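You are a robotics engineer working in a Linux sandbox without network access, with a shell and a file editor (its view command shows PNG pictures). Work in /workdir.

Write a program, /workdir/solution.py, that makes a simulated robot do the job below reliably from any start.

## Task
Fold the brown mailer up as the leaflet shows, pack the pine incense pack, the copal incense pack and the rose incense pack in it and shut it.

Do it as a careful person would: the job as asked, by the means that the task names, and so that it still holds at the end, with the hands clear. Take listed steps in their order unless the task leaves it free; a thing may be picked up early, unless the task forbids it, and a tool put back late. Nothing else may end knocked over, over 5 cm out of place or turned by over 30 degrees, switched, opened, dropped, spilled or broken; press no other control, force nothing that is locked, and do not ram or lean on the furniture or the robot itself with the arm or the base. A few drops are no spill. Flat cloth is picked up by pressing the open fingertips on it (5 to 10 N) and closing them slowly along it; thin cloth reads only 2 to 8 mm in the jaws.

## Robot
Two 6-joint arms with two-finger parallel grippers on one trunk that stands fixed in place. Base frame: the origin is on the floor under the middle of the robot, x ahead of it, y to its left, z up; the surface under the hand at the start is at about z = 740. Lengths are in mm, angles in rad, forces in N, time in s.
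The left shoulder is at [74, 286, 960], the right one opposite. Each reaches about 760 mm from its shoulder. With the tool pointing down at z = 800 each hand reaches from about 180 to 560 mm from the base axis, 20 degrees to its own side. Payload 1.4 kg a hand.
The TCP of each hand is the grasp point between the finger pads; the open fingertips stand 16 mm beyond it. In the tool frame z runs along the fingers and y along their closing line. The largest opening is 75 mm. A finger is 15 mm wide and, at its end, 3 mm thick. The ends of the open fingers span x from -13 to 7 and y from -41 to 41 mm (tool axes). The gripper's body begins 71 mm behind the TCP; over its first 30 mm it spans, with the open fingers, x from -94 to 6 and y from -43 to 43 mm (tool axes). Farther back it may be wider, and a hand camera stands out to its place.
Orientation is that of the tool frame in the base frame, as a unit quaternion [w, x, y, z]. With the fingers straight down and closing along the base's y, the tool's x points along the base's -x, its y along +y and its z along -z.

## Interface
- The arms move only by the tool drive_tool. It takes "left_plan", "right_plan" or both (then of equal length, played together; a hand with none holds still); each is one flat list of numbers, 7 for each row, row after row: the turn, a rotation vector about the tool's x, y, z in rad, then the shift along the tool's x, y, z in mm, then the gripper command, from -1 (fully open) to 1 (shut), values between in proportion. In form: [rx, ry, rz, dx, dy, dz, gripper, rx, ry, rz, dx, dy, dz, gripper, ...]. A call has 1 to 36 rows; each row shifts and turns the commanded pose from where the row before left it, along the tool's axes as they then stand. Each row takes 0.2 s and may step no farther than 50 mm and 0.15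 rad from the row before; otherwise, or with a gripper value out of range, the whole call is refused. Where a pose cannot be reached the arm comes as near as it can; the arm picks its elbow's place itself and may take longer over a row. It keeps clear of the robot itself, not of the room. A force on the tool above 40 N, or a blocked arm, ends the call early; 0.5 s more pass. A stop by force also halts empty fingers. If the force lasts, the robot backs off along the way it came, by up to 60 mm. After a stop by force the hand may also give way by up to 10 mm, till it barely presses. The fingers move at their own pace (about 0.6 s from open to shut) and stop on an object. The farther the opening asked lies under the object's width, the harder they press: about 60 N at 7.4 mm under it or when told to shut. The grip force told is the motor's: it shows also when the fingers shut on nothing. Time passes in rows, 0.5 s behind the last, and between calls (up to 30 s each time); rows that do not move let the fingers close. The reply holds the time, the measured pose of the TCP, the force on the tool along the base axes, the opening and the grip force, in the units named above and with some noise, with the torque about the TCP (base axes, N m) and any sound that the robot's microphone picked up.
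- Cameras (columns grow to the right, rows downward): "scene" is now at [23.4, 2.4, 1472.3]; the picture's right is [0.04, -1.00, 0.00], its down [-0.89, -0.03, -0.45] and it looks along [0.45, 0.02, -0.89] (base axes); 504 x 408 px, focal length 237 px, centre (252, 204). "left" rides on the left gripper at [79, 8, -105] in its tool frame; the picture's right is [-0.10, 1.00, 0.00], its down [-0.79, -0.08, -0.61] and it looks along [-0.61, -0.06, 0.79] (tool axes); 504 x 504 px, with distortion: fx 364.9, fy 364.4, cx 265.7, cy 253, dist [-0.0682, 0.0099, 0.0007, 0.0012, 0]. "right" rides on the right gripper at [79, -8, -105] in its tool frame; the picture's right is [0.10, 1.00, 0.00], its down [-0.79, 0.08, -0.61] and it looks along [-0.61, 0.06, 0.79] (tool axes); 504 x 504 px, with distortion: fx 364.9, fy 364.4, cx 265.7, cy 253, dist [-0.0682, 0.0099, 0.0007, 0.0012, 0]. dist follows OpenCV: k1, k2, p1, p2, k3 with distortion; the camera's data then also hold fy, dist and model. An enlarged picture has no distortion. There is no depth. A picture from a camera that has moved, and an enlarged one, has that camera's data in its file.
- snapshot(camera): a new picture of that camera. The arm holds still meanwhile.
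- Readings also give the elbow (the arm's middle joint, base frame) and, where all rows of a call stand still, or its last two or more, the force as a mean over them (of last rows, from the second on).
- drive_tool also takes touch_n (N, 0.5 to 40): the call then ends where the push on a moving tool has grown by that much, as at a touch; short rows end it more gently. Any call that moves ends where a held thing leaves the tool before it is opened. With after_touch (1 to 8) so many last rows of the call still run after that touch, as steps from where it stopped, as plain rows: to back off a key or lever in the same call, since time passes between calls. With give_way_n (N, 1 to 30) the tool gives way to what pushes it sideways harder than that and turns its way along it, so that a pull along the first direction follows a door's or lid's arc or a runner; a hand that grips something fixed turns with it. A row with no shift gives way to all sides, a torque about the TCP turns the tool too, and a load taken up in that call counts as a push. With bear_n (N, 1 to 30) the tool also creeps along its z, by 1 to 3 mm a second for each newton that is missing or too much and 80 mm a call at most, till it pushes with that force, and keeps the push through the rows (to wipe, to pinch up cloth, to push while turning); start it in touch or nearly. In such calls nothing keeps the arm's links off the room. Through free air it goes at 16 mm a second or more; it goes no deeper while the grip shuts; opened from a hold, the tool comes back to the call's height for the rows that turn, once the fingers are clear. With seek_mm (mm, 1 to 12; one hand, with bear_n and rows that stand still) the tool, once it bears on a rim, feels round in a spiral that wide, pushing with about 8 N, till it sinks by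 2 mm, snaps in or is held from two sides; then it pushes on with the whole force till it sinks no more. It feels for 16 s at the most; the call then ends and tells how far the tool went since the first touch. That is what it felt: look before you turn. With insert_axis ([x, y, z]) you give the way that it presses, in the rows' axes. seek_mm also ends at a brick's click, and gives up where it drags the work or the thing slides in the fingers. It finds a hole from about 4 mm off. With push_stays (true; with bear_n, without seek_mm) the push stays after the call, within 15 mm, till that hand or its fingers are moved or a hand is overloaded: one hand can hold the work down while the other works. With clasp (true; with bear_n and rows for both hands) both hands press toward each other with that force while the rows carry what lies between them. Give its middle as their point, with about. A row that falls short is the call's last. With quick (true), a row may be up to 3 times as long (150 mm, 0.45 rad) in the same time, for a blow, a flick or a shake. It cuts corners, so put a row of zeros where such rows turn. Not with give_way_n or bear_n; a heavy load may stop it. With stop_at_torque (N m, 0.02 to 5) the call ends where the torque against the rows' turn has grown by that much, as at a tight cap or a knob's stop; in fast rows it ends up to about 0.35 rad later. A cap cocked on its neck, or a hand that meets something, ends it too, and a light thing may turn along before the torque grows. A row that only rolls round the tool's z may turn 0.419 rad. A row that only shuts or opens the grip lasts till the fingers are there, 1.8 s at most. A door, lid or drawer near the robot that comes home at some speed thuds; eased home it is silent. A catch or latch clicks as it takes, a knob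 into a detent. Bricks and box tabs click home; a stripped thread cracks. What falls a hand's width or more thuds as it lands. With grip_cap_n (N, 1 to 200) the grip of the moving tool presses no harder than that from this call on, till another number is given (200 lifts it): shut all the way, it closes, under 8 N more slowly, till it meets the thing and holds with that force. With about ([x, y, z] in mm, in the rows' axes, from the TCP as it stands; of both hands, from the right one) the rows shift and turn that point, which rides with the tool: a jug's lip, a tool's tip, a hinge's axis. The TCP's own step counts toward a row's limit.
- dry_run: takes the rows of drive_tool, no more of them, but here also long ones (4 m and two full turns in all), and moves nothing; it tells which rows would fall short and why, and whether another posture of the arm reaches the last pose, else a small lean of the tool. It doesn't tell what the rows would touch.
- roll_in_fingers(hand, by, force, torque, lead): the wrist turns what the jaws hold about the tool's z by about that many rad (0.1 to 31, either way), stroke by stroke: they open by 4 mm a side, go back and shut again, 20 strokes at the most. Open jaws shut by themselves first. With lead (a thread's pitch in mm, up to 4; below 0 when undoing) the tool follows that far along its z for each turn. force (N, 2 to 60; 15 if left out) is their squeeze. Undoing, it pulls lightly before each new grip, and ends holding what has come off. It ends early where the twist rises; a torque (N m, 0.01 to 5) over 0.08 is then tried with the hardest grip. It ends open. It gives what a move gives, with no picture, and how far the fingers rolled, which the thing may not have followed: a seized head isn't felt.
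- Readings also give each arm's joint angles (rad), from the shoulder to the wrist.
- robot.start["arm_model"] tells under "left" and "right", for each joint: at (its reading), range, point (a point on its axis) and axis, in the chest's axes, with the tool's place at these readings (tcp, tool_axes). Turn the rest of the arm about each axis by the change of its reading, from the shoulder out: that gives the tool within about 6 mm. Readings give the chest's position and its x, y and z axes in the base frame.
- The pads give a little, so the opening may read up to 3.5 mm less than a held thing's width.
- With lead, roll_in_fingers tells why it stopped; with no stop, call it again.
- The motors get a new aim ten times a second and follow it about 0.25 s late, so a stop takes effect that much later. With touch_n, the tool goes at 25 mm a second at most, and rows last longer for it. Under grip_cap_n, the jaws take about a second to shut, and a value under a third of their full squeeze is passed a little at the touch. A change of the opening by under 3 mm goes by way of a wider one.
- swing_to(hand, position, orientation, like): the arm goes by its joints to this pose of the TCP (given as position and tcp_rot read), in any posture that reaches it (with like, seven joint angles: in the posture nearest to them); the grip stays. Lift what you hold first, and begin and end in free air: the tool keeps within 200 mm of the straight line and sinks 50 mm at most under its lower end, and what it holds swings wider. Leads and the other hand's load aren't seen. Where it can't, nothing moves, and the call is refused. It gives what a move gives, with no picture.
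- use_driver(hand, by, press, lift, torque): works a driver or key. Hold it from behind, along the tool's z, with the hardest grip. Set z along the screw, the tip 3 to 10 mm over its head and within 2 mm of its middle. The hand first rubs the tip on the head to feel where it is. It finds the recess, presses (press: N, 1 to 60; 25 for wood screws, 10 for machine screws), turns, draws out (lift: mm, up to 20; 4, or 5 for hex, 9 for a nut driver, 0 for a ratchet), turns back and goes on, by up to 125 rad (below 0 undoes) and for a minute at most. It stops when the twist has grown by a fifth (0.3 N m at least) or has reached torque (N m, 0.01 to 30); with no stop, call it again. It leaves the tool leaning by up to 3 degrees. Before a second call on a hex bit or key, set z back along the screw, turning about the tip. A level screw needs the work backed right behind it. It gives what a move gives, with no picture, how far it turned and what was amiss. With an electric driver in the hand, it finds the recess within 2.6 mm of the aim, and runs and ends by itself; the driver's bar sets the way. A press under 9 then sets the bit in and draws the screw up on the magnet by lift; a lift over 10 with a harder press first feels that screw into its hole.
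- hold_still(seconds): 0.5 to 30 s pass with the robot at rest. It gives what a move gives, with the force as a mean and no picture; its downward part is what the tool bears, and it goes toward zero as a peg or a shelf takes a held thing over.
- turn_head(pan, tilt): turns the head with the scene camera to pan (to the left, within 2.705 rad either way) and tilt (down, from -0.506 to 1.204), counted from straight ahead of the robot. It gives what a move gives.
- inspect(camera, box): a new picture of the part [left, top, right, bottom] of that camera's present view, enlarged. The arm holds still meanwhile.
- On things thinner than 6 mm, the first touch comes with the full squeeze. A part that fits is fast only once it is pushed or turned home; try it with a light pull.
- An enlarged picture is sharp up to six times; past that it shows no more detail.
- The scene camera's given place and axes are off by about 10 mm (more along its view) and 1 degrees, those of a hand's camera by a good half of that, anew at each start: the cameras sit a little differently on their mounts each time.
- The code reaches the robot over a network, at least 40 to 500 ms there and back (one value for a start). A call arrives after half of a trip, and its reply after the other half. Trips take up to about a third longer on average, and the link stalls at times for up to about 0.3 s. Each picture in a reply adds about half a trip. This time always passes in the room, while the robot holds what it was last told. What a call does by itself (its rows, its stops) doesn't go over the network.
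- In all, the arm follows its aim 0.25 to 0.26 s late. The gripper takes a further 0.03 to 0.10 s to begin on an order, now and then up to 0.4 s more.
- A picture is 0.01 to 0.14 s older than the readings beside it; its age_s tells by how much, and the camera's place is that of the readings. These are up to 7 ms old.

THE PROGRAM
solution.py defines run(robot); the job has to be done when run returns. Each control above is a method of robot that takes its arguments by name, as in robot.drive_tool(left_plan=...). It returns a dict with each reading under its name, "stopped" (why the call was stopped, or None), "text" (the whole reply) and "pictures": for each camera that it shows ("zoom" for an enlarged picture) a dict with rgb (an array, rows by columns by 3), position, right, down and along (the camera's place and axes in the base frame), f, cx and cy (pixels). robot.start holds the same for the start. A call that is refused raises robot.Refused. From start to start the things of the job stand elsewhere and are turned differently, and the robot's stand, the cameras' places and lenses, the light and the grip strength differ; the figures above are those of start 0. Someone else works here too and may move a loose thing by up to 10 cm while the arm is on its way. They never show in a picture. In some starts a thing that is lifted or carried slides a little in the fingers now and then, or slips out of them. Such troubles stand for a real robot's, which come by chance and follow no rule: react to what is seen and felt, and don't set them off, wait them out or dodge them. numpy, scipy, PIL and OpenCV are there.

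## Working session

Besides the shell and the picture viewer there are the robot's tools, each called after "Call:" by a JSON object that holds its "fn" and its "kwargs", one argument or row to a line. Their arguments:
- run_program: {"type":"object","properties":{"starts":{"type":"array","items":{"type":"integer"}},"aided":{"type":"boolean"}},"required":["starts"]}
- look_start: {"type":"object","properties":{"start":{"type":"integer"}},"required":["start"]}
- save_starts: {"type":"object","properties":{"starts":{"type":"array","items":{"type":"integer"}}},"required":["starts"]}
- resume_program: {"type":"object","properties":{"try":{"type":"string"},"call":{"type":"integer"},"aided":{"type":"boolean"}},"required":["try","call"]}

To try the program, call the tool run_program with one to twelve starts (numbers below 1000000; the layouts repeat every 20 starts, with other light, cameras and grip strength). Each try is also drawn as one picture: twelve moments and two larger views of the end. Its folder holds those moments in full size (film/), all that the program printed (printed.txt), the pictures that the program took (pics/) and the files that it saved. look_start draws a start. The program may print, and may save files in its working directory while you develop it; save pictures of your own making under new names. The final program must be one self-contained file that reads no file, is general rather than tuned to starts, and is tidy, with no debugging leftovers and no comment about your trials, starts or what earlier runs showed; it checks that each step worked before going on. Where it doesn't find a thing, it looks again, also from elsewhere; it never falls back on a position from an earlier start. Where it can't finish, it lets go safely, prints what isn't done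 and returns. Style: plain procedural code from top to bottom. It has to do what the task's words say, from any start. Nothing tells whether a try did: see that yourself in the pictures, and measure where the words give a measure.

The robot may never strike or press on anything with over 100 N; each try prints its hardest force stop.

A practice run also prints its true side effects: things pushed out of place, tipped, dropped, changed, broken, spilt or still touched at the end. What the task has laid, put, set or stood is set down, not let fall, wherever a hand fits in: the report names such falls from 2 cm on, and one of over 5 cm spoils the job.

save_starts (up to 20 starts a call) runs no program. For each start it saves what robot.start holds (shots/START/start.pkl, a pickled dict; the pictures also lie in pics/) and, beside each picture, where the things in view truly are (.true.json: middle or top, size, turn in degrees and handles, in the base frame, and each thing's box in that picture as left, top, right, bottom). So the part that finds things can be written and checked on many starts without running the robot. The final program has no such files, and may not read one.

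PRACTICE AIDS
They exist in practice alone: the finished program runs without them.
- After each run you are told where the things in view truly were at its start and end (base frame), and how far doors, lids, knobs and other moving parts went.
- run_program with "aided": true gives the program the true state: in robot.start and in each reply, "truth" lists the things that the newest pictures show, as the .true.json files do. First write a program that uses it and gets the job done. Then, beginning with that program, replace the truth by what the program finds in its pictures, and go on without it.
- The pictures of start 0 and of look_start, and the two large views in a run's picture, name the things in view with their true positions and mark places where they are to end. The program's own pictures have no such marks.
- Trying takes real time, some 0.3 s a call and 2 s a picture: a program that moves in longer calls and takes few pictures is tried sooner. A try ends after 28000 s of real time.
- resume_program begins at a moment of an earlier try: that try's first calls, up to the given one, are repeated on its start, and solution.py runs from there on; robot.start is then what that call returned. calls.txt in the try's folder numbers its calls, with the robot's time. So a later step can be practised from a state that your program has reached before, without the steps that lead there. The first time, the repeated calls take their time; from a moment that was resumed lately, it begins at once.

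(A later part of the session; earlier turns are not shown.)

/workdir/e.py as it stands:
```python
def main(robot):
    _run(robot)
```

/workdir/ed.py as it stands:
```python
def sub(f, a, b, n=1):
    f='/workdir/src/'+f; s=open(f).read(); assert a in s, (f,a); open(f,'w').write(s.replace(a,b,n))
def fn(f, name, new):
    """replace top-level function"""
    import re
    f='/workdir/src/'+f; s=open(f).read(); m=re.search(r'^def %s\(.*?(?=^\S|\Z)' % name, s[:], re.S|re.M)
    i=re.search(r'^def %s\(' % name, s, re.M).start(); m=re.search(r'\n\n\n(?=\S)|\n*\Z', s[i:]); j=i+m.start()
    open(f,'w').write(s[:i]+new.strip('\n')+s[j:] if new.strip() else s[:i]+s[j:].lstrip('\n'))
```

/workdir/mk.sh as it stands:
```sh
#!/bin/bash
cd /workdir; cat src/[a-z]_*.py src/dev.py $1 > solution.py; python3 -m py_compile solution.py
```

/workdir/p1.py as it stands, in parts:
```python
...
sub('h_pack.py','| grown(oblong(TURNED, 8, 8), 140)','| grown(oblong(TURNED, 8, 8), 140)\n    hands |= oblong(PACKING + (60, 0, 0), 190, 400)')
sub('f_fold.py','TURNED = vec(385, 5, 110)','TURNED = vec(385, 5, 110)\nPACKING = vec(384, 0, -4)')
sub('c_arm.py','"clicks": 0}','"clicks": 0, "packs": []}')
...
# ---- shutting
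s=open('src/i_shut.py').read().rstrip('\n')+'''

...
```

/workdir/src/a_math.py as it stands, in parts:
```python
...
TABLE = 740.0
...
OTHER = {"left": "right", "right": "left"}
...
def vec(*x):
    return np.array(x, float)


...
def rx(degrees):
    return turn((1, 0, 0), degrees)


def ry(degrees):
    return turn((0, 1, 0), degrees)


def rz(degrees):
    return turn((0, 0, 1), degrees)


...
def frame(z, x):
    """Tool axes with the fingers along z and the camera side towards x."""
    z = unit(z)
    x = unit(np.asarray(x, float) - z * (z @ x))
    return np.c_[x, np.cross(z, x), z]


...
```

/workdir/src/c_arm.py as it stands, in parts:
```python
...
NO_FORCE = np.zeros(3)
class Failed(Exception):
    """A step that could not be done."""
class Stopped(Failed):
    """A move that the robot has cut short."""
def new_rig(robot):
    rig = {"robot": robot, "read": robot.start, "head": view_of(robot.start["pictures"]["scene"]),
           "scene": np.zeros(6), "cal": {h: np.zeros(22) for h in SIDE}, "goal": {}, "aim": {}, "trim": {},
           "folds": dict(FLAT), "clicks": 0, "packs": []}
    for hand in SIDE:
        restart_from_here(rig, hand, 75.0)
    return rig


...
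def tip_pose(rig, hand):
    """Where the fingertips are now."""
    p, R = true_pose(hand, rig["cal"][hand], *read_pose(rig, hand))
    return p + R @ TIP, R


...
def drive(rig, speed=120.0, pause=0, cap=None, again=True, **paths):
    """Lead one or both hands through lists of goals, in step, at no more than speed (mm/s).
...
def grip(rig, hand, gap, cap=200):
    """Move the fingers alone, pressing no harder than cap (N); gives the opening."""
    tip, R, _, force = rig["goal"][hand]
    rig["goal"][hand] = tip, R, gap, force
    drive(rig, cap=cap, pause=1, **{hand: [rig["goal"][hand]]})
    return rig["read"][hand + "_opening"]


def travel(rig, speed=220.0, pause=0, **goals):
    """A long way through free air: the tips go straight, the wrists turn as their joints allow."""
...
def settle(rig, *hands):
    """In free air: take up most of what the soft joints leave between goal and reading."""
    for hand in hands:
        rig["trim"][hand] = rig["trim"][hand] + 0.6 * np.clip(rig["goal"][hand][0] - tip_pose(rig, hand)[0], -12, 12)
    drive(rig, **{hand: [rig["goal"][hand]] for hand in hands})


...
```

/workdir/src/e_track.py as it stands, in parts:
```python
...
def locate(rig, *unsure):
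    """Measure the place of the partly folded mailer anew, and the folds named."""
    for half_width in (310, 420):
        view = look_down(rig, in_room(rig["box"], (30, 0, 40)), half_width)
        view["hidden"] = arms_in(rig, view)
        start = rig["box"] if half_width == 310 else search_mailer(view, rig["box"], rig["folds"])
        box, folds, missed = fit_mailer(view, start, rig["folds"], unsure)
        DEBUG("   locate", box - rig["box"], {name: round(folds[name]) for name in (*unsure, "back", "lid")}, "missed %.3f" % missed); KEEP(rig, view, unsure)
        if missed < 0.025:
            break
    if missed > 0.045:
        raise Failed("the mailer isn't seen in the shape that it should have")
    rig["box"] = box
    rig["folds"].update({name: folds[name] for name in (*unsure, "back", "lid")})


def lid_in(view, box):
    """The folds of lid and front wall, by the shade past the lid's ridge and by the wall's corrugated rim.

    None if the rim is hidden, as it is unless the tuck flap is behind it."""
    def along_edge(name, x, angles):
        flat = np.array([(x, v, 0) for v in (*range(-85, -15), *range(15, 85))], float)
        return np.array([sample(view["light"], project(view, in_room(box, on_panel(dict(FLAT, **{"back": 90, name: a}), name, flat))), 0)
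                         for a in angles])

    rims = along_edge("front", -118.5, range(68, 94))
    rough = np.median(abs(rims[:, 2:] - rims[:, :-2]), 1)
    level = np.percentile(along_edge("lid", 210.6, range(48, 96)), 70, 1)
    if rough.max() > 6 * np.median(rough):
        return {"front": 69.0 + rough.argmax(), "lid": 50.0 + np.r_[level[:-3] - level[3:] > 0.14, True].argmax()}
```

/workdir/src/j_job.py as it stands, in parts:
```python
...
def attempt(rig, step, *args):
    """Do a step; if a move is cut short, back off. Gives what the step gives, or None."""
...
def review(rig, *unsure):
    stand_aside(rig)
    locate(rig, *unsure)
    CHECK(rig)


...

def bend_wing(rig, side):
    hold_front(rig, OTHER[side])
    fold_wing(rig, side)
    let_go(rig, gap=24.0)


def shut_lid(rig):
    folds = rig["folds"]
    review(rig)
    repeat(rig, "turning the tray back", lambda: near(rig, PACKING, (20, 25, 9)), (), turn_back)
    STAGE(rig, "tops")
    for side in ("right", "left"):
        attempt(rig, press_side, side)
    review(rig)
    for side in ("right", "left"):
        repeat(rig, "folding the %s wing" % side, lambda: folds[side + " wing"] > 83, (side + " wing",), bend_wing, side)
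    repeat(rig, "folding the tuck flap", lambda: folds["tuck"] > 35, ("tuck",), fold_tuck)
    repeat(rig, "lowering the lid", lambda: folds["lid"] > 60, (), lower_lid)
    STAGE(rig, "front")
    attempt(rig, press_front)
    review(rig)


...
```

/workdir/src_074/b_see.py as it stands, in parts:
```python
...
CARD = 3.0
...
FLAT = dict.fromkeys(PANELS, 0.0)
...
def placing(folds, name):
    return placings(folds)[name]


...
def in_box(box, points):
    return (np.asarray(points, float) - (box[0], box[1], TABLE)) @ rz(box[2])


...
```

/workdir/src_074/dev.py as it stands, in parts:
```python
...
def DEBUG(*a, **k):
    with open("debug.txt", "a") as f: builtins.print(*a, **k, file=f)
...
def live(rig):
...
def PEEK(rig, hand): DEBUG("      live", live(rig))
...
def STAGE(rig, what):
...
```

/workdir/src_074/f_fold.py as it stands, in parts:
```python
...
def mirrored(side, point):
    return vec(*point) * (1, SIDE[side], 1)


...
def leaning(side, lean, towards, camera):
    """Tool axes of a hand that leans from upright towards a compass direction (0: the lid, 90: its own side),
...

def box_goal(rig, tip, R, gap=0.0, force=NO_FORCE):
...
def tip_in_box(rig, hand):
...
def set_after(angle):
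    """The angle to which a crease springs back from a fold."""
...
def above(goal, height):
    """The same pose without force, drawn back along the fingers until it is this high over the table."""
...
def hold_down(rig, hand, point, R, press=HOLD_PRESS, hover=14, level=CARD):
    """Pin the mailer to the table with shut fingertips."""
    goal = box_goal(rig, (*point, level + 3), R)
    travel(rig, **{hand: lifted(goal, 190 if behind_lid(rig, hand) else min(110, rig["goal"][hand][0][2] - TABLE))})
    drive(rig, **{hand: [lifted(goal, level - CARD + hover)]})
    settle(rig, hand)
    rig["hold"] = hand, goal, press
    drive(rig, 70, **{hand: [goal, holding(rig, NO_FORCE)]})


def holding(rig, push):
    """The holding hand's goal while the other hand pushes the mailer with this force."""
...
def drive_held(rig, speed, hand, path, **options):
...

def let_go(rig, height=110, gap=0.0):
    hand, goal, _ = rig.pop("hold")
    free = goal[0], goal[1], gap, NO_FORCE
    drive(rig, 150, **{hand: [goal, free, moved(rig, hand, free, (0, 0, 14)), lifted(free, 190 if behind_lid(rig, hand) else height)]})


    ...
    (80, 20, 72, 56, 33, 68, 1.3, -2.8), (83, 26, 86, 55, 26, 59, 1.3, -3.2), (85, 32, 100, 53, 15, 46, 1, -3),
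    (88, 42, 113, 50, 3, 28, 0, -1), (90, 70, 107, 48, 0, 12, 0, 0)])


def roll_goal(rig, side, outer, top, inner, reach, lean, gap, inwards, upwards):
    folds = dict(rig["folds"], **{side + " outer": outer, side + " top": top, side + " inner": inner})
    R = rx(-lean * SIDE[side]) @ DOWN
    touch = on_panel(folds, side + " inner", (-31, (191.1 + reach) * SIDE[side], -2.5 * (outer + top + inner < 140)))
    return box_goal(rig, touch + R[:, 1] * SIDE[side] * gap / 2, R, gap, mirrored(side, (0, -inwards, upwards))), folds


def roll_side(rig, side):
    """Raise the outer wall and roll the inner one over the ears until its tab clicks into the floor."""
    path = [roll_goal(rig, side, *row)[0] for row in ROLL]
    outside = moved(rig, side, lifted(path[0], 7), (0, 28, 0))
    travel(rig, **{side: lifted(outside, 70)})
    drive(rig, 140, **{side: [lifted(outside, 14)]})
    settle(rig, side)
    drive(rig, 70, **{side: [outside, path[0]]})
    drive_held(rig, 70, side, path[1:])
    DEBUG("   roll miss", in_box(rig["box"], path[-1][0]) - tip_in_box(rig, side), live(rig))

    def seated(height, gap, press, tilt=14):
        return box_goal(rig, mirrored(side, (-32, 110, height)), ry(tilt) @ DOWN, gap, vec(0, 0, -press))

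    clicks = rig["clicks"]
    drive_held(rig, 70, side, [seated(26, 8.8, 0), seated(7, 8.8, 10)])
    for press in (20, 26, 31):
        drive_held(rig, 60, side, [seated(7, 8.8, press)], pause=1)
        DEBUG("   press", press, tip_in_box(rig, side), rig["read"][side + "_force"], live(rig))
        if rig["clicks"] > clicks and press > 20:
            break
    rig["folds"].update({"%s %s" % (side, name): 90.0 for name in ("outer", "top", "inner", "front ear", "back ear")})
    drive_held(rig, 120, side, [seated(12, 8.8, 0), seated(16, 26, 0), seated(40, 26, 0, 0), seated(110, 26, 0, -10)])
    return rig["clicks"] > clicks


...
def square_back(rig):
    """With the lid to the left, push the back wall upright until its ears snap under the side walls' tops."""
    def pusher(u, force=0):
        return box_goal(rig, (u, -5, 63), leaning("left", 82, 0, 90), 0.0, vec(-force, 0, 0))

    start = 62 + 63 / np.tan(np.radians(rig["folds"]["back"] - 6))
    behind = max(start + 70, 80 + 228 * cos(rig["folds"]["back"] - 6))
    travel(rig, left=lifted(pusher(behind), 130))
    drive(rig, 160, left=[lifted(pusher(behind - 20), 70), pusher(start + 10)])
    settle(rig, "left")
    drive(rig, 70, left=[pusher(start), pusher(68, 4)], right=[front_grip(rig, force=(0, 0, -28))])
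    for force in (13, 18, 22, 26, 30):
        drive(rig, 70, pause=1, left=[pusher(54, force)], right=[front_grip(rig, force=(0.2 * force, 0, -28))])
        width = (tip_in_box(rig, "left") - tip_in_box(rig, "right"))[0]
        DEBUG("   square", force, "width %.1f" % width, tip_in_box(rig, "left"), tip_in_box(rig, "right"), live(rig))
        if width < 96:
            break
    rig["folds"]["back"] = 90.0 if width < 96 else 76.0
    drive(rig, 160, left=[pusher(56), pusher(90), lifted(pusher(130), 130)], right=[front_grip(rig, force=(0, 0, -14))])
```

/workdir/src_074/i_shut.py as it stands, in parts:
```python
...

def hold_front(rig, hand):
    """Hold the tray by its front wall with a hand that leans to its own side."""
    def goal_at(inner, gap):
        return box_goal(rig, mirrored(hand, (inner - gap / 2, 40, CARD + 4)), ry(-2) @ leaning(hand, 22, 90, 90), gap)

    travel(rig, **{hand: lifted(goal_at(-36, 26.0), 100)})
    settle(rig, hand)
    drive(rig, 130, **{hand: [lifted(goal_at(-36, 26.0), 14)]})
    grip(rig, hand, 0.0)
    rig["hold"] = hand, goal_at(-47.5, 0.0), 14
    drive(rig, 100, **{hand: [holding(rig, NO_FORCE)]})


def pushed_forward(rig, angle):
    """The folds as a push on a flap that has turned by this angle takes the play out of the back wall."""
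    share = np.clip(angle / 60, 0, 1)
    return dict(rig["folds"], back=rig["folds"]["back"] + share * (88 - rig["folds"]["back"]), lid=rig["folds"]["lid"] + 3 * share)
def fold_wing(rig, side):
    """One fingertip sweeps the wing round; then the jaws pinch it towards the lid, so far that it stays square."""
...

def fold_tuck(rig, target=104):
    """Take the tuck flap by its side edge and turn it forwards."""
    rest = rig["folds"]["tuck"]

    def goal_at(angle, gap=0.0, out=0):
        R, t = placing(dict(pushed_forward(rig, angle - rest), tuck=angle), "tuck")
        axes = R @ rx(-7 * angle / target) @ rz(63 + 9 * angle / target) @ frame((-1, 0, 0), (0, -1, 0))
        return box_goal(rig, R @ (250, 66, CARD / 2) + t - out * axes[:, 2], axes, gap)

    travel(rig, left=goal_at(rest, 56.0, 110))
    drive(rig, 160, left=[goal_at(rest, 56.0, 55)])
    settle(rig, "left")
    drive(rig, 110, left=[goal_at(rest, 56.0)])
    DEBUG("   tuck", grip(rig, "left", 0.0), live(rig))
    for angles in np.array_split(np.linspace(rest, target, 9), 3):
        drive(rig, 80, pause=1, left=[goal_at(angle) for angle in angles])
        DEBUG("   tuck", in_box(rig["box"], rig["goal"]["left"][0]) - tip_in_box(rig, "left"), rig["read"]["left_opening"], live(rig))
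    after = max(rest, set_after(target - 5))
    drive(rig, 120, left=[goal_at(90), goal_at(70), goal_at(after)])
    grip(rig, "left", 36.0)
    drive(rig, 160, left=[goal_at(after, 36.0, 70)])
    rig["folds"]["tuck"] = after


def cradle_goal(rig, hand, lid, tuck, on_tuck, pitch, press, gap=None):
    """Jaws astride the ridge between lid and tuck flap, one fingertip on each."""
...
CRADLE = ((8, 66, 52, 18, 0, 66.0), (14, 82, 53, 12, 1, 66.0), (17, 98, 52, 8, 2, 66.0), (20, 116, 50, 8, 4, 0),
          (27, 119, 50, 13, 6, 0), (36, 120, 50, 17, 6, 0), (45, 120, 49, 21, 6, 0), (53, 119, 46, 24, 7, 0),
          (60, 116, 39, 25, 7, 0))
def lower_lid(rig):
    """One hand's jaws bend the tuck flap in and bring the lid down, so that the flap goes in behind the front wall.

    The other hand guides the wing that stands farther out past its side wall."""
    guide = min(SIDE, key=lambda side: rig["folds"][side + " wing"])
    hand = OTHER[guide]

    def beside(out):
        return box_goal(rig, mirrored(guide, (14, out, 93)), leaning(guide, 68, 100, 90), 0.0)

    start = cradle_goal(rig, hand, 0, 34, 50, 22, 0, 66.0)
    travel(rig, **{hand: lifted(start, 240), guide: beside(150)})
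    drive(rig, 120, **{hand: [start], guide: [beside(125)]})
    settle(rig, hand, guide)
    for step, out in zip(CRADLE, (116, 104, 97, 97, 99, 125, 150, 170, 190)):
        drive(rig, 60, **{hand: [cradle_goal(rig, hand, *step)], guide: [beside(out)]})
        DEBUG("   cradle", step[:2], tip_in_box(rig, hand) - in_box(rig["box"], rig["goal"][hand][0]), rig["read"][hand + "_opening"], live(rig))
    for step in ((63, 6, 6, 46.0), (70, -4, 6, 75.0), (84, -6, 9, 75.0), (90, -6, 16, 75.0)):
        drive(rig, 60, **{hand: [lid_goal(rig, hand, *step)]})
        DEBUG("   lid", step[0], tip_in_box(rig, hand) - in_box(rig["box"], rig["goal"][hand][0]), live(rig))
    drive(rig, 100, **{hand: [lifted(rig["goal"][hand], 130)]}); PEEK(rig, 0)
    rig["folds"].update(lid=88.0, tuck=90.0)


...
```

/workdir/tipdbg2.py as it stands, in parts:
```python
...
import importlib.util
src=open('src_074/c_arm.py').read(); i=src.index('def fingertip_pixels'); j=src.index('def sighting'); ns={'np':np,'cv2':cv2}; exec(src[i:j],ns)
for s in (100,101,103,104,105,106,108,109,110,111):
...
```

```bash
cd /workdir && python3 - <<'EOF'
from ed import *
sub('e_track.py','"front": 69.0 + rough.argmax(), "lid": 50.0 +','"front": 67.0 + rough.argmax(), "lid": 49.0 +')
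sub('e_track.py','''    rig["box"] = box
    rig["folds"].update({name: folds[name] for name in (*unsure, "back", "lid")})''','''    rig["box"], rig["view"] = box, view
    rig["folds"].update({name: folds[name] for name in (*unsure, "back", "lid")})''')
sub('c_arm.py','"folds": dict(FLAT), "clicks": 0, "packs": []}','"box": vec(300, 0, 0), "folds": dict(FLAT), "clicks": 0, "packs": []}')
sub('f_fold.py','''    for press in (20, 26, 31):
        drive_held(rig, 60, side, [seated(7, 8.8, press)], pause=1)''','''    for gap, press, tilt in SEATING:
        drive_held(rig, 60, side, [seated(7, gap, press, tilt)], pause=1)''')
sub('f_fold.py','''        if rig["clicks"] > clicks and press > 20:
            break''','''        if rig["clicks"] > clicks and press > 20 and gap < 9:
            break''')
sub('f_fold.py','''def roll_goal(rig''','''# Seating the rolled wall with the palm: the jaws' opening, the push and the hand's tilt.
SEATING = ((8.8, 20, 14), (8.8, 26, 14), (8.8, 31, 14), (13, 31, 14), (8.8, 31, 17), (13, 33, 12), (7.5, 33, 14), (13, 34, 17), (8.8, 34, 11))


def roll_goal(rig''')
sub('f_fold.py','''(90, 70, 107, 48, 0, 12, 0, 0)])


# Seating''','''(90, 70, 107, 48, 0, 12, 0, 0)])
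# Seating''')
sub('f_fold.py','''min(110, rig["goal"][hand][0][2] - TABLE))})''','''max(min(110, rig["goal"][hand][0][2] - TABLE), level + 45))})''')
sub('f_fold.py','''    rig["folds"]["back"] = 90.0 if width < 96 else 76.0''','''    rig["folds"].update(back=90.0 if width < 96 else 76.0, front=83.0)''')
fn('i_shut.py','hold_front','''
def hold_front(rig, hand):
    """Hold the tray by its front wall with a hand that leans to its own side."""
    def goal_at(inner, gap):
        return box_goal(rig, mirrored(hand, (inner - gap / 2, 40, CARD + 4)), ry(-7) @ leaning(hand, 22, 90, 90), gap)

    travel(rig, **{hand: above(goal_at(-28, 46.0), 100)})
    settle(rig, hand)
    drive(rig, 130, **{hand: [above(goal_at(-28, 46.0), 16)]})
    drive(rig, 45, **{hand: [above(goal_at(-42, 12.0), 14)]})
    if not 1 < grip(rig, hand, 0.0) < 9:
        raise Stopped("the front wall isn't in the jaws")
    rig["hold"] = hand, goal_at(-48, 0.0), 14
    drive(rig, 100, **{hand: [holding(rig, NO_FORCE)]})
    return goal_at(-32, 36.0)
''')
fn('j_job.py','bend_wing','''
def bend_wing(rig, side):
    free = hold_front(rig, OTHER[side])
    fold_wing(rig, side)
    hand, goal, _ = rig.pop("hold")
    drive(rig, 110, **{hand: [goal, above(free, 14), above(free, 110)]})
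''')
sub('f_fold.py','def let_go(rig, height=110, gap=0.0):','def let_go(rig, height=110):')
sub('f_fold.py','free = goal[0], goal[1], gap, NO_FORCE','free = goal[0], goal[1], 0.0, NO_FORCE')
sub('i_shut.py','''    def goal_at(angle, gap=0.0, out=0):''','''    def goal_at(angle, gap=0.0, out=0):
        share = np.clip((angle - max(rest, set_after(target)) * (gap < 0)) / 45, 0, 1)''') if 0 else None
fn('i_shut.py','fold_tuck','''
def fold_tuck(rig, target=104):
    """Take the tuck flap by its side edge and turn it forwards; a push down and back keeps the tray flat and the lid upright."""
    rest = rig["folds"]["tuck"]

    def goal_at(angle, gap=0.0, out=0, push=0.0):
        R, t = placing(dict(pushed_forward(rig, angle - rest), tuck=angle), "tuck")
        axes = R @ rx(-7 * angle / target) @ rz(63 + 9 * angle / target) @ frame((-1, 0, 0), (0, -1, 0))
        return box_goal(rig, R @ (250, 66, CARD / 2) + t - out * axes[:, 2], axes, gap, vec(2.5, 0, -7) * min(push, 1))

    travel(rig, left=goal_at(rest, 56.0, 110))
    drive(rig, 160, left=[goal_at(rest, 56.0, 55)])
    settle(rig, "left")
    drive(rig, 110, left=[goal_at(rest, 56.0)])
    if not 1 < grip(rig, "left", 0.0) < 9:
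        raise Stopped("the tuck flap isn't in the jaws")
    for angles in np.array_split(np.linspace(rest, target, 9), 3):
        drive(rig, 80, pause=1, left=[goal_at(angle, push=(angle - rest) / 50) for angle in angles])
        DEBUG("   tuck", in_box(rig["box"], rig["goal"]["left"][0]) - tip_in_box(rig, "left"), rig["read"]["left_opening"], live(rig))
    after = max(rest, set_after(target - 5))
    drive(rig, 120, left=[goal_at(90, push=0.7), goal_at(70, push=0.3), goal_at(after)])
    grip(rig, "left", 36.0)
    drive(rig, 160, left=[goal_at(after, 36.0, 70)]); PEEK(rig, 0)
    rig["folds"]["tuck"] = after
''')
sub('i_shut.py','''    for step, out in zip(CRADLE, (116, 104, 97, 97, 99, 125, 150, 170, 190)):
        drive(rig, 60, **{hand: [cradle_goal(rig, hand, *step)], guide: [beside(out)]})
''','''    trim, ahead = rig["trim"][hand], rz(rig["box"][2])[:, 0]
    for step, out in zip(CRADLE, (116, 104, 97, 97, 99, 125, 150, 170, 190)):
        drive(rig, 60, **{hand: [cradle_goal(rig, hand, *step)], guide: [beside(out)]})
        if step[0] > 15:
            rig["trim"][hand] = rig["trim"][hand] + ahead * np.clip(0.7 * ((rig["goal"][hand][0] - tip_pose(rig, hand)[0]) @ ahead - 1), -3, 7)
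''')
sub('i_shut.py','''    for step in ((63, 6, 6, 46.0), (70, -4, 6, 75.0), (84, -6, 9, 75.0), (90, -6, 16, 75.0)):
''','''    for step in ((63, 6, 6, 46.0), (70, -4, 6, 75.0), (84, -6, 9, 75.0), (90, -6, 16, 75.0)):
        rig["trim"][hand] = (rig["trim"][hand] + trim) / 2
''')
sub('j_job.py','''    STAGE(rig, "front")
    attempt(rig, press_front)
    review(rig)
''','''    for presses in range(4):
        seen = lid_in(rig["view"], rig["box"])
        STAGE(rig, "front %s" % seen)
        if seen is None:
            raise Failed("the tuck flap didn't go in behind the front wall")
        if seen["lid"] > 87 and seen["front"] > (85, 85, 82, 78)[presses]:
            return
        if presses < 3:
            attempt(rig, press_front)
            review(rig)
    raise Failed("the lid doesn't stay shut")
''')
EOF
grep -n "let_go(" src/*.py; cat fake.py | head -70; cat ef.py
```

```text
src/f_fold.py:86:def let_go(rig, height=110):
src/f_fold.py:261:        let_go(rig, 40)
src/f_fold.py:267:    let_go(rig)
src/i_shut.py:149:    let_go(rig, 130); PEEK(rig, 0)
src/j_job.py:89:        let_go(rig)
src/j_job.py:110:            let_go(rig)
src/j_job.py:112:    let_go(rig)
"""Offline run of solution.py against a perfect robot: reports reach, arm-arm, room and panel clearance."""
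import sys, numpy as np, runpy, clr, cv2
from scipy.spatial.transform import Rotation
G = runpy.run_path('solution.py'); g = G['run'].__globals__
def capsules(hand, gap):
    s = clr.SIDE[hand]; h = gap / 2; L = []
    for k in (-1, 1):
        L += [('fs', 6, (2, k*(h+2), 14), (-2, k*(h+10), -55), 4), ('fb', 6, (-3, k*(h+2), 14), (-70, k*(h+10), -62), 4), ('rail', 6, (-44+k*34, -28, -86), (-44+k*34, 28, -86), 12)]
    L += [('motor', 6, (-44, 0, -105), (-44, 0, -150), 28), ('stalk', 6, (-10, 0, -135), (80, 8*s, -115), 5), ('cam', 6, (80, 8*s, -115), (80, 8*s, -115), 20),
          ('j5', 3, (-40, 0, 583), (-110, 0, 583), 41), ('l4', 3, (-80, 0, 583), (-40, 0, 509), 30), ('j4', 2, (-40, -12, 509), (-40, 12, 509), 42), ('fore', 2, (-40, 0, 509), (-40, 0, 310), 35),
          ('upper', 1, (20, 0, 0), (20, 0, 264), 35)]
    return L
def cloud(hand, p, R, gap):
    P, r, N = [], [], []
    for d in np.arange(10, 88, 7.):
        th = np.interp(d, [0, 30, 65, 87], [2.5, 6.5, 25, 29])
        for x in np.linspace(6, -(6 + .84 * d), int(3 + d / 8)):
            for y in (gap / 2, gap / 2 + th):
                for k in (-1, 1): P.append((x, k * y, 16 - d)); r.append(0); N.append('finger%d' % d)
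    for x in np.linspace(-90, 2, 9):
        for y in np.linspace(-39, 39, 8):
            for z in (-75, -97): P.append((x, y, z)); r.append(4); N.append('rail')
    P = list(np.array(P) @ R.T + p); C = [c for c in capsules(hand, gap) if c[0] not in ('fs', 'fb', 'rail', 'upper')]
    A, B, rr = clr.world(hand, p, R, C)
    for a, b, q, c in zip(A, B, rr, C):
        for t in np.linspace(0, 1, 6): P.append(a + (b - a) * t); r.append(q); N.append(c[0])
    return np.array(P), np.array(r), N
SIGNED = []
def panel_dist(P, folds, name):
    R, t = g['placing'](folds, name); L = (P - t) @ R; O = np.array(g['PANELS'][name][3], float); a = O; b = np.roll(O, -1, 0); d = b - a
    rel = L[:, None, :2] - a; s = np.clip((rel * d).sum(-1) / (d * d).sum(-1), 0, 1); e = np.linalg.norm(rel - s[..., None] * d, axis=-1).min(1)
    cross = ((a[:, 1] > L[:, None, 1]) != (b[:, 1] > L[:, None, 1])) & (L[:, None, 0] < a[:, 0] + (L[:, None, 1] - a[:, 1]) * d[:, 0] / (d[:, 1] + 1e-12))
    e[cross.sum(1) % 2 == 1] = 0
    d = np.hypot(e, L[:, 2] - 1.5) - 1.5
    return np.where((e == 0) & (L[:, 2] < 1.5), L[:, 2] - 3, d) if name in SIGNED else d
def check(pose, gap, box=None, folds=None):
    W = {h: clr.world(h, *pose[h], capsules(h, gap[h])) for h in pose}; o = {}
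    if len(W) == 2:
        a, b = W['left'], W['right']; d = clr.segdist(a[0], a[1], b[0], b[1]) - a[2][:, None] - b[2][None]
        i, j = np.unravel_index(d.argmin(), d.shape); N = [c[0] for c in capsules('left', 0)]
        o['arms'] = (d.min(), N[i] + '-' + N[j])
    for h in pose:
        q = clr.joints_for(h, *pose[h]); m = np.minimum(q - clr.JOINT_LOW, clr.JOINT_HIGH - q); m[2] = min(m[2], q[2] - 0.3)
        o[h[0] + 'reach'] = (np.degrees(m.min()), 'J%d' % (m.argmin() + 1))
        P, r, N = cloud(h, *pose[h], gap[h])
        d = np.maximum(P[:, 0] - 160, P[:, 2] - 850) - r; o[h[0] + 'plate'] = (d.min(), N[d.argmin()])
        d = np.maximum(P[:, 1] + 400, P[:, 2] - 782) - r; o[h[0] + 'rack'] = (d.min(), N[d.argmin()])
        body = np.array([n[:6] != 'finger' or int(n[6:]) > 40 for n in N])
        d = np.where(body, P[:, 2] - 740 - r, 99); o[h[0] + 'table'] = (d.min(), N[d.argmin()])
        if folds is not None:
            Pb = g['in_box'](box, P); best = (99, '')
            for name in g['PANELS']:
                if name == 'floor': continue
                d = np.where(body, panel_dist(Pb, folds, name) - r, 99)
                if d.min() < best[0]: best = (d.min(), N[d.argmin()] + '/' + name)
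            o[h[0] + 'panel'] = best
    return o
LIM = dict(rrack=12, arms=8, lreach=6, rreach=6, lplate=10, rplate=10, ltable=18, rtable=18, lpanel=4, rpanel=4)
class Fake:
    class Refused(Exception): pass
    def __init__(s):
        s.pose = {h: (g['park_pose'](h)[0] + (0, 0, 16), g['park_pose'](h)[1]) for h in clr.SIDE}; s.gap = {h: 75. for h in clr.SIDE}; s.t = 0; s.n = 0; s.rig = None; s.pinch = None
        s.start = s.reply(); s.known = []
    def reply(s):
        r = {'stopped': None, 'text': 'time', 'time': s.t}
        for h, (p, R) in s.pose.items():
            x, y, z, w = Rotation.from_matrix(R).as_quat()
            r.update({h + '_position': p, h + '_tcp_rot': [w, x, y, z], h + '_force': [0, 0, 0], h + '_ft_torque': [0, 0, 0], h + '_opening': s.gap[h], h + '_grasp_force': 0})
        return r
    def report(s, checks):
def main(robot):
    rig = cached(robot)
    for _, stage in JOB[1:]: stage(rig)
```

```bash
cd /workdir && sed -i 's/goal_at(-28, 46.0)/goal_at(-29, 44.0)/g' src/i_shut.py && ./mk.sh ef.py && python3 fake.py 300 -20 0 0 2>&1 | tail -60 | cut -c1-200; ./mk.sh e.py
```

```text
== sliding the blank into reach 0
== raising the back wall 17
  ?? push_fold:1099 push_lid_up:1151 | lpanel 0 finger45/tuck @3/25; rpanel -4 rail/right wing @24/25
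  ?? push_fold:1099 push_lid_up:1151 | rpanel -4 rail/right wing @14/15
== raising the front wall 80
== turning the blank straight 114
== raising the right side 141
== raising the left side 160
== folding the left side 179
  ?? push_ear:1202 fold_side:1944 | lpanel 3 finger52/left wing @1/2
  ?? push_fold:1099 push_ear:1203 | lpanel 3 finger52/left wing @0/10
  ?? roll_side:1234 fold_side:1948 | lpanel 0 finger45/left outer @28/29
  ?? roll_side:1241 fold_side:1948 | lpanel -9 j5/tuck @6/7
  ?? roll_side:1243 fold_side:1948 | lpanel -20 j5/tuck @0/2
== folding the right side 243
  ?? push_ear:1202 fold_side:1944 | rpanel 3 finger52/right wing @1/2
  ?? push_fold:1099 push_ear:1203 | rpanel 3 finger52/right wing @0/10
  ?? roll_side:1234 fold_side:1948 | rpanel 0 finger45/right outer @28/29
  ?? roll_side:1241 fold_side:1948 | rpanel -9 j5/tuck @6/7
  ?? roll_side:1243 fold_side:1948 | rpanel -20 j5/tuck @0/2
== squaring the walls 307
  ?? prop_lid:1293 square_walls:1974 | lpanel -5 rail/tuck @0/4
  ?? carry:1326 square_walls:1977 | rpanel -25 j5/tuck @14/15
  ?? square_back:1345 square_walls:1978 | lreach -4 J4 @3/4
  ?? square_back:1349 square_walls:1978 | lreach -8 J4* @1/2
== turning the tray back 382
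  ?? carry:1326 turn_back:1988 | lpanel -18 cam/lid @10/21
  ?? keep_front:1259 carry:1329 | lpanel 3 j5/tuck @0/4
  ?? leave_front:1318 turn_back:1989 | lpanel 3 j5/tuck @0/6
== pack 0 410
Traceback (most recent call last):
  File "/workdir/fake.py", line 154, in <module>
    G['main'](R); print('fake ok, %.0f s, %d calls' % (R.t, R.n))
    ~~~~~~~~~^^^
  File "solution.py", line 2205, in main
    for _, stage in JOB[1:]: stage(rig)
                             ~~~~~^^^^^
  File "solution.py", line 2013, in pack_all
    if attempt(rig, pick_pack, hand, place, lean) and attempt(rig, put_pack, hand, place, lean, packed):
       ~~~~~~~^^^^^^^^^^^^^^^^^^^^^^^^^^^^^^^^^^^
  File "solution.py", line 1862, in attempt
    return step(rig, *args)
  File "solution.py", line 1502, in pick_pack
    seen = by_far_end(view, seen)
  File "solution.py", line 1416, in by_far_end
    end = -np.sign(in_box(place, view["p"])[0])
                                 ~~~~^^^^^
TypeError: 'NoneType' object is not subscriptable
```

```bash
cd /workdir && sed -n 70,160p fake.py
```

```text
    def report(s, checks):
        s.n += 1; bad = []
        for k, lim in LIM.items():
            v = min([(*c[k], i) for i, c in enumerate(checks) if k in c], default=(99,))
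            if v[0] < lim and not (v[1].startswith('finger') and v[1].endswith('/front') and v[0] > -2): bad.append('%s %.0f %s @%d/%d' % (k, *v, len(checks)))
        if bad:
            f = sys._getframe(); L = []
            while f:
                if f.f_code.co_filename == 'solution.py' and f.f_code.co_name not in ('drive', 'settle', 'drive_held'): L.append('%s:%d' % (f.f_code.co_name, f.f_lineno))
                f = f.f_back
            key = (L[0].split(':')[0], [b.split()[0] for b in bad]); val = min(float(b.split()[1]) for b in bad)
            if key != getattr(s, 'last', (0, 0))[0] or val < s.last[1] - 3: print('  ??', ' '.join(L[:2]), '|', '; '.join(bad)); s.last = key, val
    def folds_at(s, plans):
        best = (6, s.rig['folds'])
        for h in plans:
            tip = s.pose[h][0] + s.pose[h][1] @ (0, 0, 16)
            for p, f in s.known:
                if np.linalg.norm(p - tip) < best[0]: best = (np.linalg.norm(p - tip), f)
        return best[1] if best[0] < 6 or not s.known else None
    def drive_tool(s, left_plan=None, right_plan=None, **k):
        plans = {h: np.reshape(p, (-1, 7)) for h, p in (('left', left_plan), ('right', right_plan)) if p is not None}; C = []
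        if 'grip_cap_n' in k: s.pinch = next(iter(plans)) if k['grip_cap_n'] < 19 else None
        for i in range(len(next(iter(plans.values())))):
            for h, rows in plans.items():
                p, R = s.pose[h]; r = rows[i]; s.pose[h] = (p + R @ r[3:6], R @ clr.rot(r[:3])); s.gap[h] = (1 - r[6]) * 37.5
                if s.pinch and s.gap[h] < 1 and h == s.pinch: s.gap[h] = 66.
                if np.linalg.norm(r[:3]) > .15 or np.linalg.norm(r[3:6]) > 50: print('  ?? row too long', r)
            C.append(check(s.pose, s.gap, s.rig['box'], None if 66. in s.gap.values() else s.folds_at(plans))); s.t += .2
        for h in plans:
            goal = s.rig['goal'][h]
            if goal[3].any():
                o = check({h: s.command(dict(s.rig, cal={h: np.zeros(22)}), h, goal)}, s.gap)
                C[-1].update({k: (v[0], v[1] + '*') for k, v in o.items() if k[1:] in ('plate', 'reach') and v[0] < C[-1][k][0]})
        s.report(C); s.t += .7; return s.reply()
    def snapshot(s, camera): return {}
    def hold_still(s, seconds): s.t += seconds; return s.reply()
def setup(box):
    R = Fake()
    def cached(robot):
        rig = {"robot": R, "read": R.start, "cal": {h: np.zeros(22) for h in clr.SIDE}, "goal": {}, "aim": {}, "trim": {}, "folds": dict(g['FLAT']), "clicks": 0, "packs": [], "box": np.array(box, float)}
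        for h in clr.SIDE: g['restart_from_here'](rig, h, 75.)
        R.rig = rig; return rig
    def loaded(robot, path):
        import pickle; rig = cached(robot); old = pickle.load(open('/workdir/runs/' + path + '.pkl', 'rb'))[0]
        for k in ('folds', 'box', 'hold', 'goal'):
            if k in old: rig[k] = old[k]
        for h in clr.SIDE:
            t, Rr = rig['goal'][h][:2]; R.pose[h] = rig['aim'][h] = (t - Rr @ (0, 0, 16), Rr); R.gap[h] = rig['goal'][h][2]
        rig['read'] = R.reply(); return rig
    def resumed(robot, start, box, **folds):
        rig = cached(robot); rig['box'] = np.array(box, float); rig['folds'].update({k.replace('_', ' '): v for k, v in folds.items()}); return rig
    g.update(resumed=resumed)
    none = lambda *a, **k: None; g.update(look_down=none, look=none, pack_map=none, fit_pack=lambda v, l, p, *a: (p, 1.0))
    g.update(cached=cached, truth=lambda *a, **k: {}, state=none, save=none, sync=none, locate=none, PEEK=none, focus=none, live=none, learn=none, load=lambda r, p: (loaded(r, p), {}), DEBUG=none, CHECK=none, ALARM=none, STAGE=lambda rig,w: print('==',w,round(R.t)))
    g.update(make_room=lambda rig: float(sys.argv[4]), holds_pack=lambda *a: True)
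    left=[np.array(p,float) for p in ((556,float(sys.argv[4])-280,15),(544,float(sys.argv[4])-216,30),(270,float(sys.argv[4])+350,15))] if len(sys.argv)>4 else []
    def find_packs(rig,n):
        g['travel'](rig,**{h:g['park_pose'](h) for h in clr.SIDE}); return None,left[3-n:]
    _grip=g['grip']; g['grip']=lambda rig,h,gap,cap=200: max(_grip(rig,h,gap,cap),3.)
    _roll=g['roll_side']; g['roll_side']=lambda *a: _roll(*a) or True
    g['find_packs']=find_packs; g['next_pack']=lambda v,p: p[0]; g['slid_in_hand']=lambda *a: 0.
    _sb=g['square_back']
    def square_back(rig): _sb(rig); rig['folds']['back']=90.
    g['square_back']=square_back
    g['within_reach'] = lambda hand, p, R: (p, R)
    _sf=g['square_front']
    def square_front(rig):
        rig['folds'].update(front=76.)
        try: _sf(rig)
        except g['Stopped']: rig['folds']['front']=90.; g['keep_front'](rig,'right')
    g['square_front']=square_front
    R.command = g['command_for']; g['command_for'] = lambda rig, hand, goal: (goal[0] - goal[1] @ (0, 0, 16), goal[1])
    return R
def watch(R):
    pg, rg, dh, dr = g['push_goal'], g['roll_goal'], g['drive_held'], g['drive']; seen = []
    def push_goal(rig, folds, *a, **k):
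        r = pg(rig, folds, *a, **k); seen.append((r[0], {n: max(v, rig['folds'][n]) for n, v in folds.items()})); return r
    def roll_goal(*a, **k):
        r = rg(*a, **k); seen.append((r[0][0], r[1])); return r
    def drive_held(rig, speed, hand, path, **k):
        R.known = [x for x in seen if any(x[0] is p[0] for p in path)]; r = dh(rig, speed, hand, path, **k); R.known = []; return r
    g.update(push_goal=push_goal, roll_goal=roll_goal, drive_held=drive_held)
if __name__ == '__main__':
    R = setup([float(a) for a in sys.argv[1:4]] or (365, 0, 0)); watch(R)
    G['main'](R); print('fake ok, %.0f s, %d calls' % (R.t, R.n))
```

```bash
cd /workdir && python3 - <<'EOF'
s=open('fake.py').read()
s=s.replace("g.update(look_down=none,","g.update(by_far_end=lambda v,p:p, lid_in=lambda v,b,L=[81]:{'lid':92,'front':(L.append(90),L[-2])[1]}, look_down=none,").replace('"packs": [], "box"','"view": None, "packs": [], "box"')
open('fake.py','w').write(s)
EOF
./mk.sh ef.py && python3 fake.py 300 -20 0 0 2>&1 | sed -n '/pack 0/,$p' | cut -c1-200; ./mk.sh e.py
```

```text
== pack 0 410
== pack 1 435
== pack 2 460
== tops 489
  ?? travel:628 press_side:1700 | rpanel 1 rail/tuck @9/13
== folding the right wing 511
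  ?? fold_wing:1744 bend_wing:2022 | rpanel 1 finger52/right wing @1/2
  ?? grip:616 fold_wing:1745 | rpanel 3 rail/right wing @0/2
== folding the left wing 541
  ?? travel:628 fold_wing:1740 | lreach -4 J4 @14/15
  ?? fold_wing:1741 bend_wing:2022 | lreach -4 J4 @0/1
  ?? fold_wing:1744 bend_wing:2022 | lpanel 1 finger73/left wing @1/2
  ?? grip:616 fold_wing:1745 | lpanel 3 rail/left wing @0/2
  ?? fold_wing:1747 bend_wing:2022 | lreach -6 J6 @7/8
  ?? bend_wing:2024 attempt:1862 | lreach -6 J6 @0/9
  ?? stand_aside:996 review:1869 | lreach -6 J6 @0/3
  ?? travel:628 stand_aside:997 | lreach 3 J6 @0/15
== folding the tuck flap 570
  ?? fold_tuck:1767 attempt:1862 | lreach 5 J4 @5/7; lpanel 3 finger45/left wing @5/7
== lowering the lid 593
  ?? lower_lid:1815 attempt:1862 | rpanel -1 finger45/tuck @0/2
  ?? lower_lid:1815 attempt:1862 | lreach -0 J6 @1/2
  ?? lower_lid:1821 attempt:1862 | lreach -0 J6 @0/4; rpanel -2 rail/tuck @2/4
  ?? stand_aside:996 review:1869 | lreach -0 J6 @0/5
== front {'lid': 92, 'front': 81} 623
== front {'lid': 92, 'front': 90} 649
fake ok, 649 s, 354 calls
```

```bash
cd /workdir && rm -rf src_075 && cp -r src src_075 && tail -3 solution.py
```

```text
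    KEPT.append((rig["read"]["time"], {k: view[k] for k in ("p", "R", "f", "c", "dist", "rgb", "hidden")}, rig["box"].copy(), dict(rig["folds"]), unsure, rig["robot"].last_truth)); pickle.dump(KEPT, open("kept.pkl", "wb"))
def main(robot):
    _run(robot)
```

Call:
{"fn": "run_program", "kwargs": {
  "starts": [121,122,124,127,128,131,132,133,134,135,136,137],
  "aided": true
}}

```text
start 121: the program ran to its end; ended at 1050 s after 509 calls; force stops 1, the hardest at 40 N; side effects: none; picture: runs/075_start121/film.png
truly, at the start (base frame, mm): brown mailer middle [293.0, 69.0, 741.0], turned -98.0 degrees; pine incense pack middle [364.0, 391.0, 748.0], turned -75.0 degrees; brown mailer inside top [297.0, 69.0, 743.0], turned -98.0 degrees; copal incense pack middle [475.0, -159.0, 748.0], turned -84.0 degrees; rose incense pack middle [424.0, -254.0, 748.0], turned 80.0 degrees; brown mailer left back ear middle [393.0, 187.0, 741.0], turned to 0.0 degrees (shut 90.0, open 0.0); brown mailer right wall top middle [266.0, -116.0, 741.0], turned to -0.0 degrees (shut 90.0, open 0.0); brown mailer right back ear middle [355.0, -72.0, 741.0], turned to 0.0 degrees (shut 90.0, open 0.0); brown mailer right outer wall middle [272.0, -78.0, 741.0], turned to -0.0 degrees (shut 90.0, open 0.0); brown mailer left outer wall middle [315.0, 217.0, 741.0], turned to -0.0 degrees (shut 90.0, open 0.0); brown mailer right inner wall middle [261.0, -154.0, 741.0], turned to -0.0 degrees (shut 90.0, open 0.0); brown mailer left wall top middle [320.0, 255.0, 741.0], turned to -0.0 degrees (shut 90.0, open 0.0); brown mailer back wall middle [376.0, 58.0, 741.0], turned to -0.0 degrees (shut 90.0, open 0.0); brown mailer left lid wing middle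 [473.0, 173.0, 741.0], turned to 0.0 degrees (shut 90.0, open 0.0); brown mailer right lid wing middle [437.0, -81.0, 741.0], turned to 0.0 degrees (shut 90.0, open 0.0); brown mailer left inner wall middle [326.0, 293.0, 741.0], turned to -0.0 degrees (shut 90.0, open 0.0)
truly, at the end (base frame, mm): brown mailer middle [413.0, -83.0, 741.0], turned -107.0 degrees; pine incense pack middle [420.0, -72.0, 751.0], turned 159.0 degrees; copal incense pack middle [408.0, -74.0, 767.0], turned -21.0 degrees; rose incense pack middle [408.0, -83.0, 783.0], turned 157.0 degrees; mould wall middle [327.0, -405.0, 763.0], turned -90.0 degrees; mould wall middle [358.0, -405.0, 763.0], turned -90.0 degrees; mould wall middle [296.0, -405.0, 763.0], turned -90.0 degrees; rammer middle [396.0, -405.0, 771.0], turned -90.0 degrees; mould wall middle [265.0, -405.0, 763.0], turned -90.0 degrees; parts rack middle [370.0, -405.0, 749.0], turned -90.0 degrees; rammer middle [436.0, -405.0, 771.0], turned -90.0 degrees; brown mailer right lid wing middle [412.0, -186.0, 852.0], turned to 97.6 degrees (shut 90.0, open 0.0); brown mailer right wall top middle [381.0, -189.0, 813.0], turned to 81.8 degrees (shut 90.0, open 0.0); rammer middle [476.0, -405.0, 771.0], turned -90.0 degrees; brown mailer right outer wall middle [380.0, -192.0, 777.0], turned to 89.6 degrees (shut 90.0, open 0.0); brown mailer right back ear middle [413.0, -198.0, 779.0], turned to 89.3 degrees (shut 90.0, open 0.0)
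truly, parts that move: brown mailer left back ear turns from 90 (shut) to 0 (open) degrees: 0 at the start, 0 to 115.9 on the way, 89.3 at the end; brown mailer right wall top turns from 90 (shut) to 0 (open) degrees: -0 at the start, -2.6 to 90.7 on the way, 81.8 at the end; brown mailer right back ear turns from 90 (shut) to 0 (open) degrees: 0 at the start, 0 to 113 on the way, 89.3 at the end; brown mailer right outer wall turns from 90 (shut) to 0 (open) degrees: -0 at the start, -0.2 to 90.2 on the way, 89.6 at the end; brown mailer left outer wall turns from 90 (shut) to 0 (open) degrees: -0 at the start, -0.2 to 90.1 on the way, 89.6 at the end; brown mailer right inner wall turns from 90 (shut) to 0 (open) degrees: -0 at the start, -0 to 139 on the way, 97.6 at the end; brown mailer left wall top turns from 90 (shut) to 0 (open) degrees: -0 at the start, -2.9 to 89 on the way, 81.7 at the end; brown mailer back wall turns from 90 (shut) to 0 (open) degrees: -0 at the start, -1.1 to 106.2 on the way, 79.7 at the end
Stopped: the mailer isn't seen in the shape that it should have
Not done: shutting the lid

start 122: the program ran to its end; ended at 828 s after 478 calls; force stops 1, the hardest at 40 N; side effects: none; picture: runs/075_start122/film.png
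truly, at the start (base frame, mm): brown mailer middle [278.0, -76.0, 741.0], turned -118.0 degrees; pine incense pack middle [237.0, 232.0, 748.0], turned -112.0 degrees; brown mailer inside top [282.0, -78.0, 743.0], turned -118.0 degrees; copal incense pack middle [495.0, -312.0, 748.0], turned 92.0 degrees; rose incense pack middle [464.0, -369.0, 748.0], turned -91.0 degrees; brown mailer left front ear middle [267.0, 77.0, 741.0], turned to -0.0 degrees (shut 90.0, open 0.0); brown mailer left outer wall middle [347.0, 56.0, 741.0], turned to -0.0 degrees (shut 90.0, open 0.0); brown mailer front wall middle [205.0, -38.0, 741.0], turned to -0.0 degrees (shut 90.0, open 0.0); brown mailer left wall top middle [365.0, 90.0, 741.0], turned to -0.0 degrees (shut 90.0, open 0.0); brown mailer left back ear middle [411.0, 2.0, 741.0], turned to 0.0 degrees (shut 90.0, open 0.0); brown mailer left inner wall middle [383.0, 124.0, 741.0], turned to -0.0 degrees (shut 90.0, open 0.0); brown mailer back wall middle [352.0, -115.0, 741.0], turned to -0.0 degrees (shut 90.0, open 0.0); brown mailer right back ear middle [290.0, -230.0, 741.0], turned to 0.0 degrees (shut 90.0, open 0.0); brown mailer right lid wing middle [364.0, -265.0, 741.0], turned to 0.0 degrees (shut 90.0, open 0.0); brown mailer left lid wing middle [482.0, -38.0, 741.0], turned to 0.0 degrees (shut 90.0, open 0.0); brown mailer right wall top middle [192.0, -243.0, 741.0], turned to -0.0 degrees (shut 90.0, open 0.0)
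truly, at the end (base frame, mm): brown mailer middle [412.0, -50.0, 741.0], turned -92.0 degrees; pine incense pack middle [420.0, -51.0, 751.0], turned 178.0 degrees; brown mailer inside top [416.0, -51.0, 743.0], turned -92.0 degrees; copal incense pack middle [414.0, -52.0, 767.0], turned 177.0 degrees; rose incense pack middle [419.0, -51.0, 783.0], turned -2.0 degrees; brown mailer right wall top middle [408.0, -161.0, 813.0], turned to 80.9 degrees (shut 90.0, open 0.0); brown mailer right lid wing middle [420.0, -153.0, 821.0], turned to 89.2 degrees (shut 90.0, open 0.0); brown mailer right front ear middle [377.0, -159.0, 778.0], turned to 89.3 degrees (shut 90.0, open 0.0); brown mailer right outer wall middle [408.0, -164.0, 777.0], turned to 89.5 degrees (shut 90.0, open 0.0); brown mailer right inner wall middle [408.0, -157.0, 779.0], turned to 98.4 degrees (shut 90.0, open 0.0); brown mailer right back ear middle [442.0, -162.0, 779.0], turned to 89.3 degrees (shut 90.0, open 0.0); mould wall middle [327.0, -555.0, 763.0], turned -90.0 degrees; mould wall middle [358.0, -555.0, 763.0], turned -90.0 degrees; mould wall middle [296.0, -555.0, 763.0], turned -90.0 degrees; rammer middle [396.0, -555.0, 771.0], turned -90.0 degrees; mould wall middle [265.0, -555.0, 763.0], turned -90.0 degrees
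truly, parts that move: brown mailer left front ear turns from 90 (shut) to 0 (open) degrees: -0 at the start, -0 to 109.7 on the way, 89.3 at the end; brown mailer left outer wall turns from 90 (shut) to 0 (open) degrees: -0 at the start, -0.2 to 90.1 on the way, 89.6 at the end; brown mailer front wall turns from 90 (shut) to 0 (open) degrees: -0 at the start, -0 to 106.9 on the way, 82.7 at the end; brown mailer left wall top turns from 90 (shut) to 0 (open) degrees: -0 at the start, -2.8 to 84.2 on the way, 78.9 at the end; brown mailer left back ear turns from 90 (shut) to 0 (open) degrees: 0 at the start, 0 to 118.3 on the way, 89.3 at the end; brown mailer left inner wall turns from 90 (shut) to 0 (open) degrees: -0 at the start, -0 to 147.1 on the way, 100.4 at the end; brown mailer back wall turns from 90 (shut) to 0 (open) degrees: -0 at the start, -0.4 to 106 on the way, 78.4 at the end; brown mailer right back ear turns from 90 (shut) to 0 (open) degrees: 0 at the start, 0 to 116 on the way, 89.3 at the end
Stopped: the tuck flap didn't go in behind the front wall
Not done: shutting the lid

start 124: the program ran to its end; ended at 911 s after 474 calls; force stops 2, the hardest at 40 N; side effects: none; picture: runs/075_start124/film.png
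truly, at the start (base frame, mm): brown mailer middle [353.0, -3.0, 741.0], turned -89.0 degrees; pine incense pack middle [460.0, 311.0, 748.0], turned -107.0 degrees; brown mailer inside top [357.0, -3.0, 743.0], turned -89.0 degrees; copal incense pack middle [556.0, -210.0, 748.0], turned -102.0 degrees; rose incense pack middle [509.0, -299.0, 748.0], turned 102.0 degrees; mould wall middle [315.0, -455.0, 763.0], turned -90.0 degrees; brown mailer front wall middle [271.0, -5.0, 741.0], turned to -0.0 degrees (shut 90.0, open 0.0); brown mailer left front ear middle [269.0, 126.0, 741.0], turned to -0.0 degrees (shut 90.0, open 0.0); mould wall middle [346.0, -455.0, 763.0], turned -90.0 degrees; mould wall middle [377.0, -455.0, 763.0], turned -90.0 degrees; brown mailer left outer wall middle [351.0, 146.0, 741.0], turned to -0.0 degrees (shut 90.0, open 0.0); mould wall middle [408.0, -455.0, 763.0], turned -90.0 degrees; brown mailer left wall top middle [350.0, 184.0, 741.0], turned to -0.0 degrees (shut 90.0, open 0.0); parts rack middle [420.0, -455.0, 749.0], turned -90.0 degrees; rammer middle [446.0, -455.0, 771.0], turned -90.0 degrees; brown mailer left inner wall middle [349.0, 222.0, 741.0], turned to -0.0 degrees (shut 90.0, open 0.0)
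truly, at the end (base frame, mm): brown mailer middle [362.0, -86.0, 741.0], turned -102.0 degrees; pine incense pack middle [377.0, -80.0, 751.0], turned 171.0 degrees; brown mailer inside top [366.0, -87.0, 743.0], turned -102.0 degrees; copal incense pack middle [374.0, -88.0, 767.0], turned -9.0 degrees; rose incense pack middle [390.0, -88.0, 783.0], turned 167.0 degrees; brown mailer right lid wing middle [348.0, -188.0, 840.0], turned to 88.8 degrees (shut 90.0, open 0.0); brown mailer right wall top middle [339.0, -194.0, 813.0], turned to 81.6 degrees (shut 90.0, open 0.0); mould wall middle [315.0, -455.0, 763.0], turned -90.0 degrees; mould wall middle [346.0, -455.0, 763.0], turned -90.0 degrees; mould wall middle [377.0, -455.0, 763.0], turned -90.0 degrees; brown mailer right outer wall middle [338.0, -197.0, 777.0], turned to 89.6 degrees (shut 90.0, open 0.0); mould wall middle [408.0, -455.0, 763.0], turned -90.0 degrees; brown mailer right inner wall middle [340.0, -190.0, 779.0], turned to 97.8 degrees (shut 90.0, open 0.0); brown mailer right front ear middle [308.0, -187.0, 778.0], turned to 89.3 degrees (shut 90.0, open 0.0); rammer middle [446.0, -455.0, 771.0], turned -90.0 degrees; parts rack middle [420.0, -455.0, 749.0], turned -90.0 degrees
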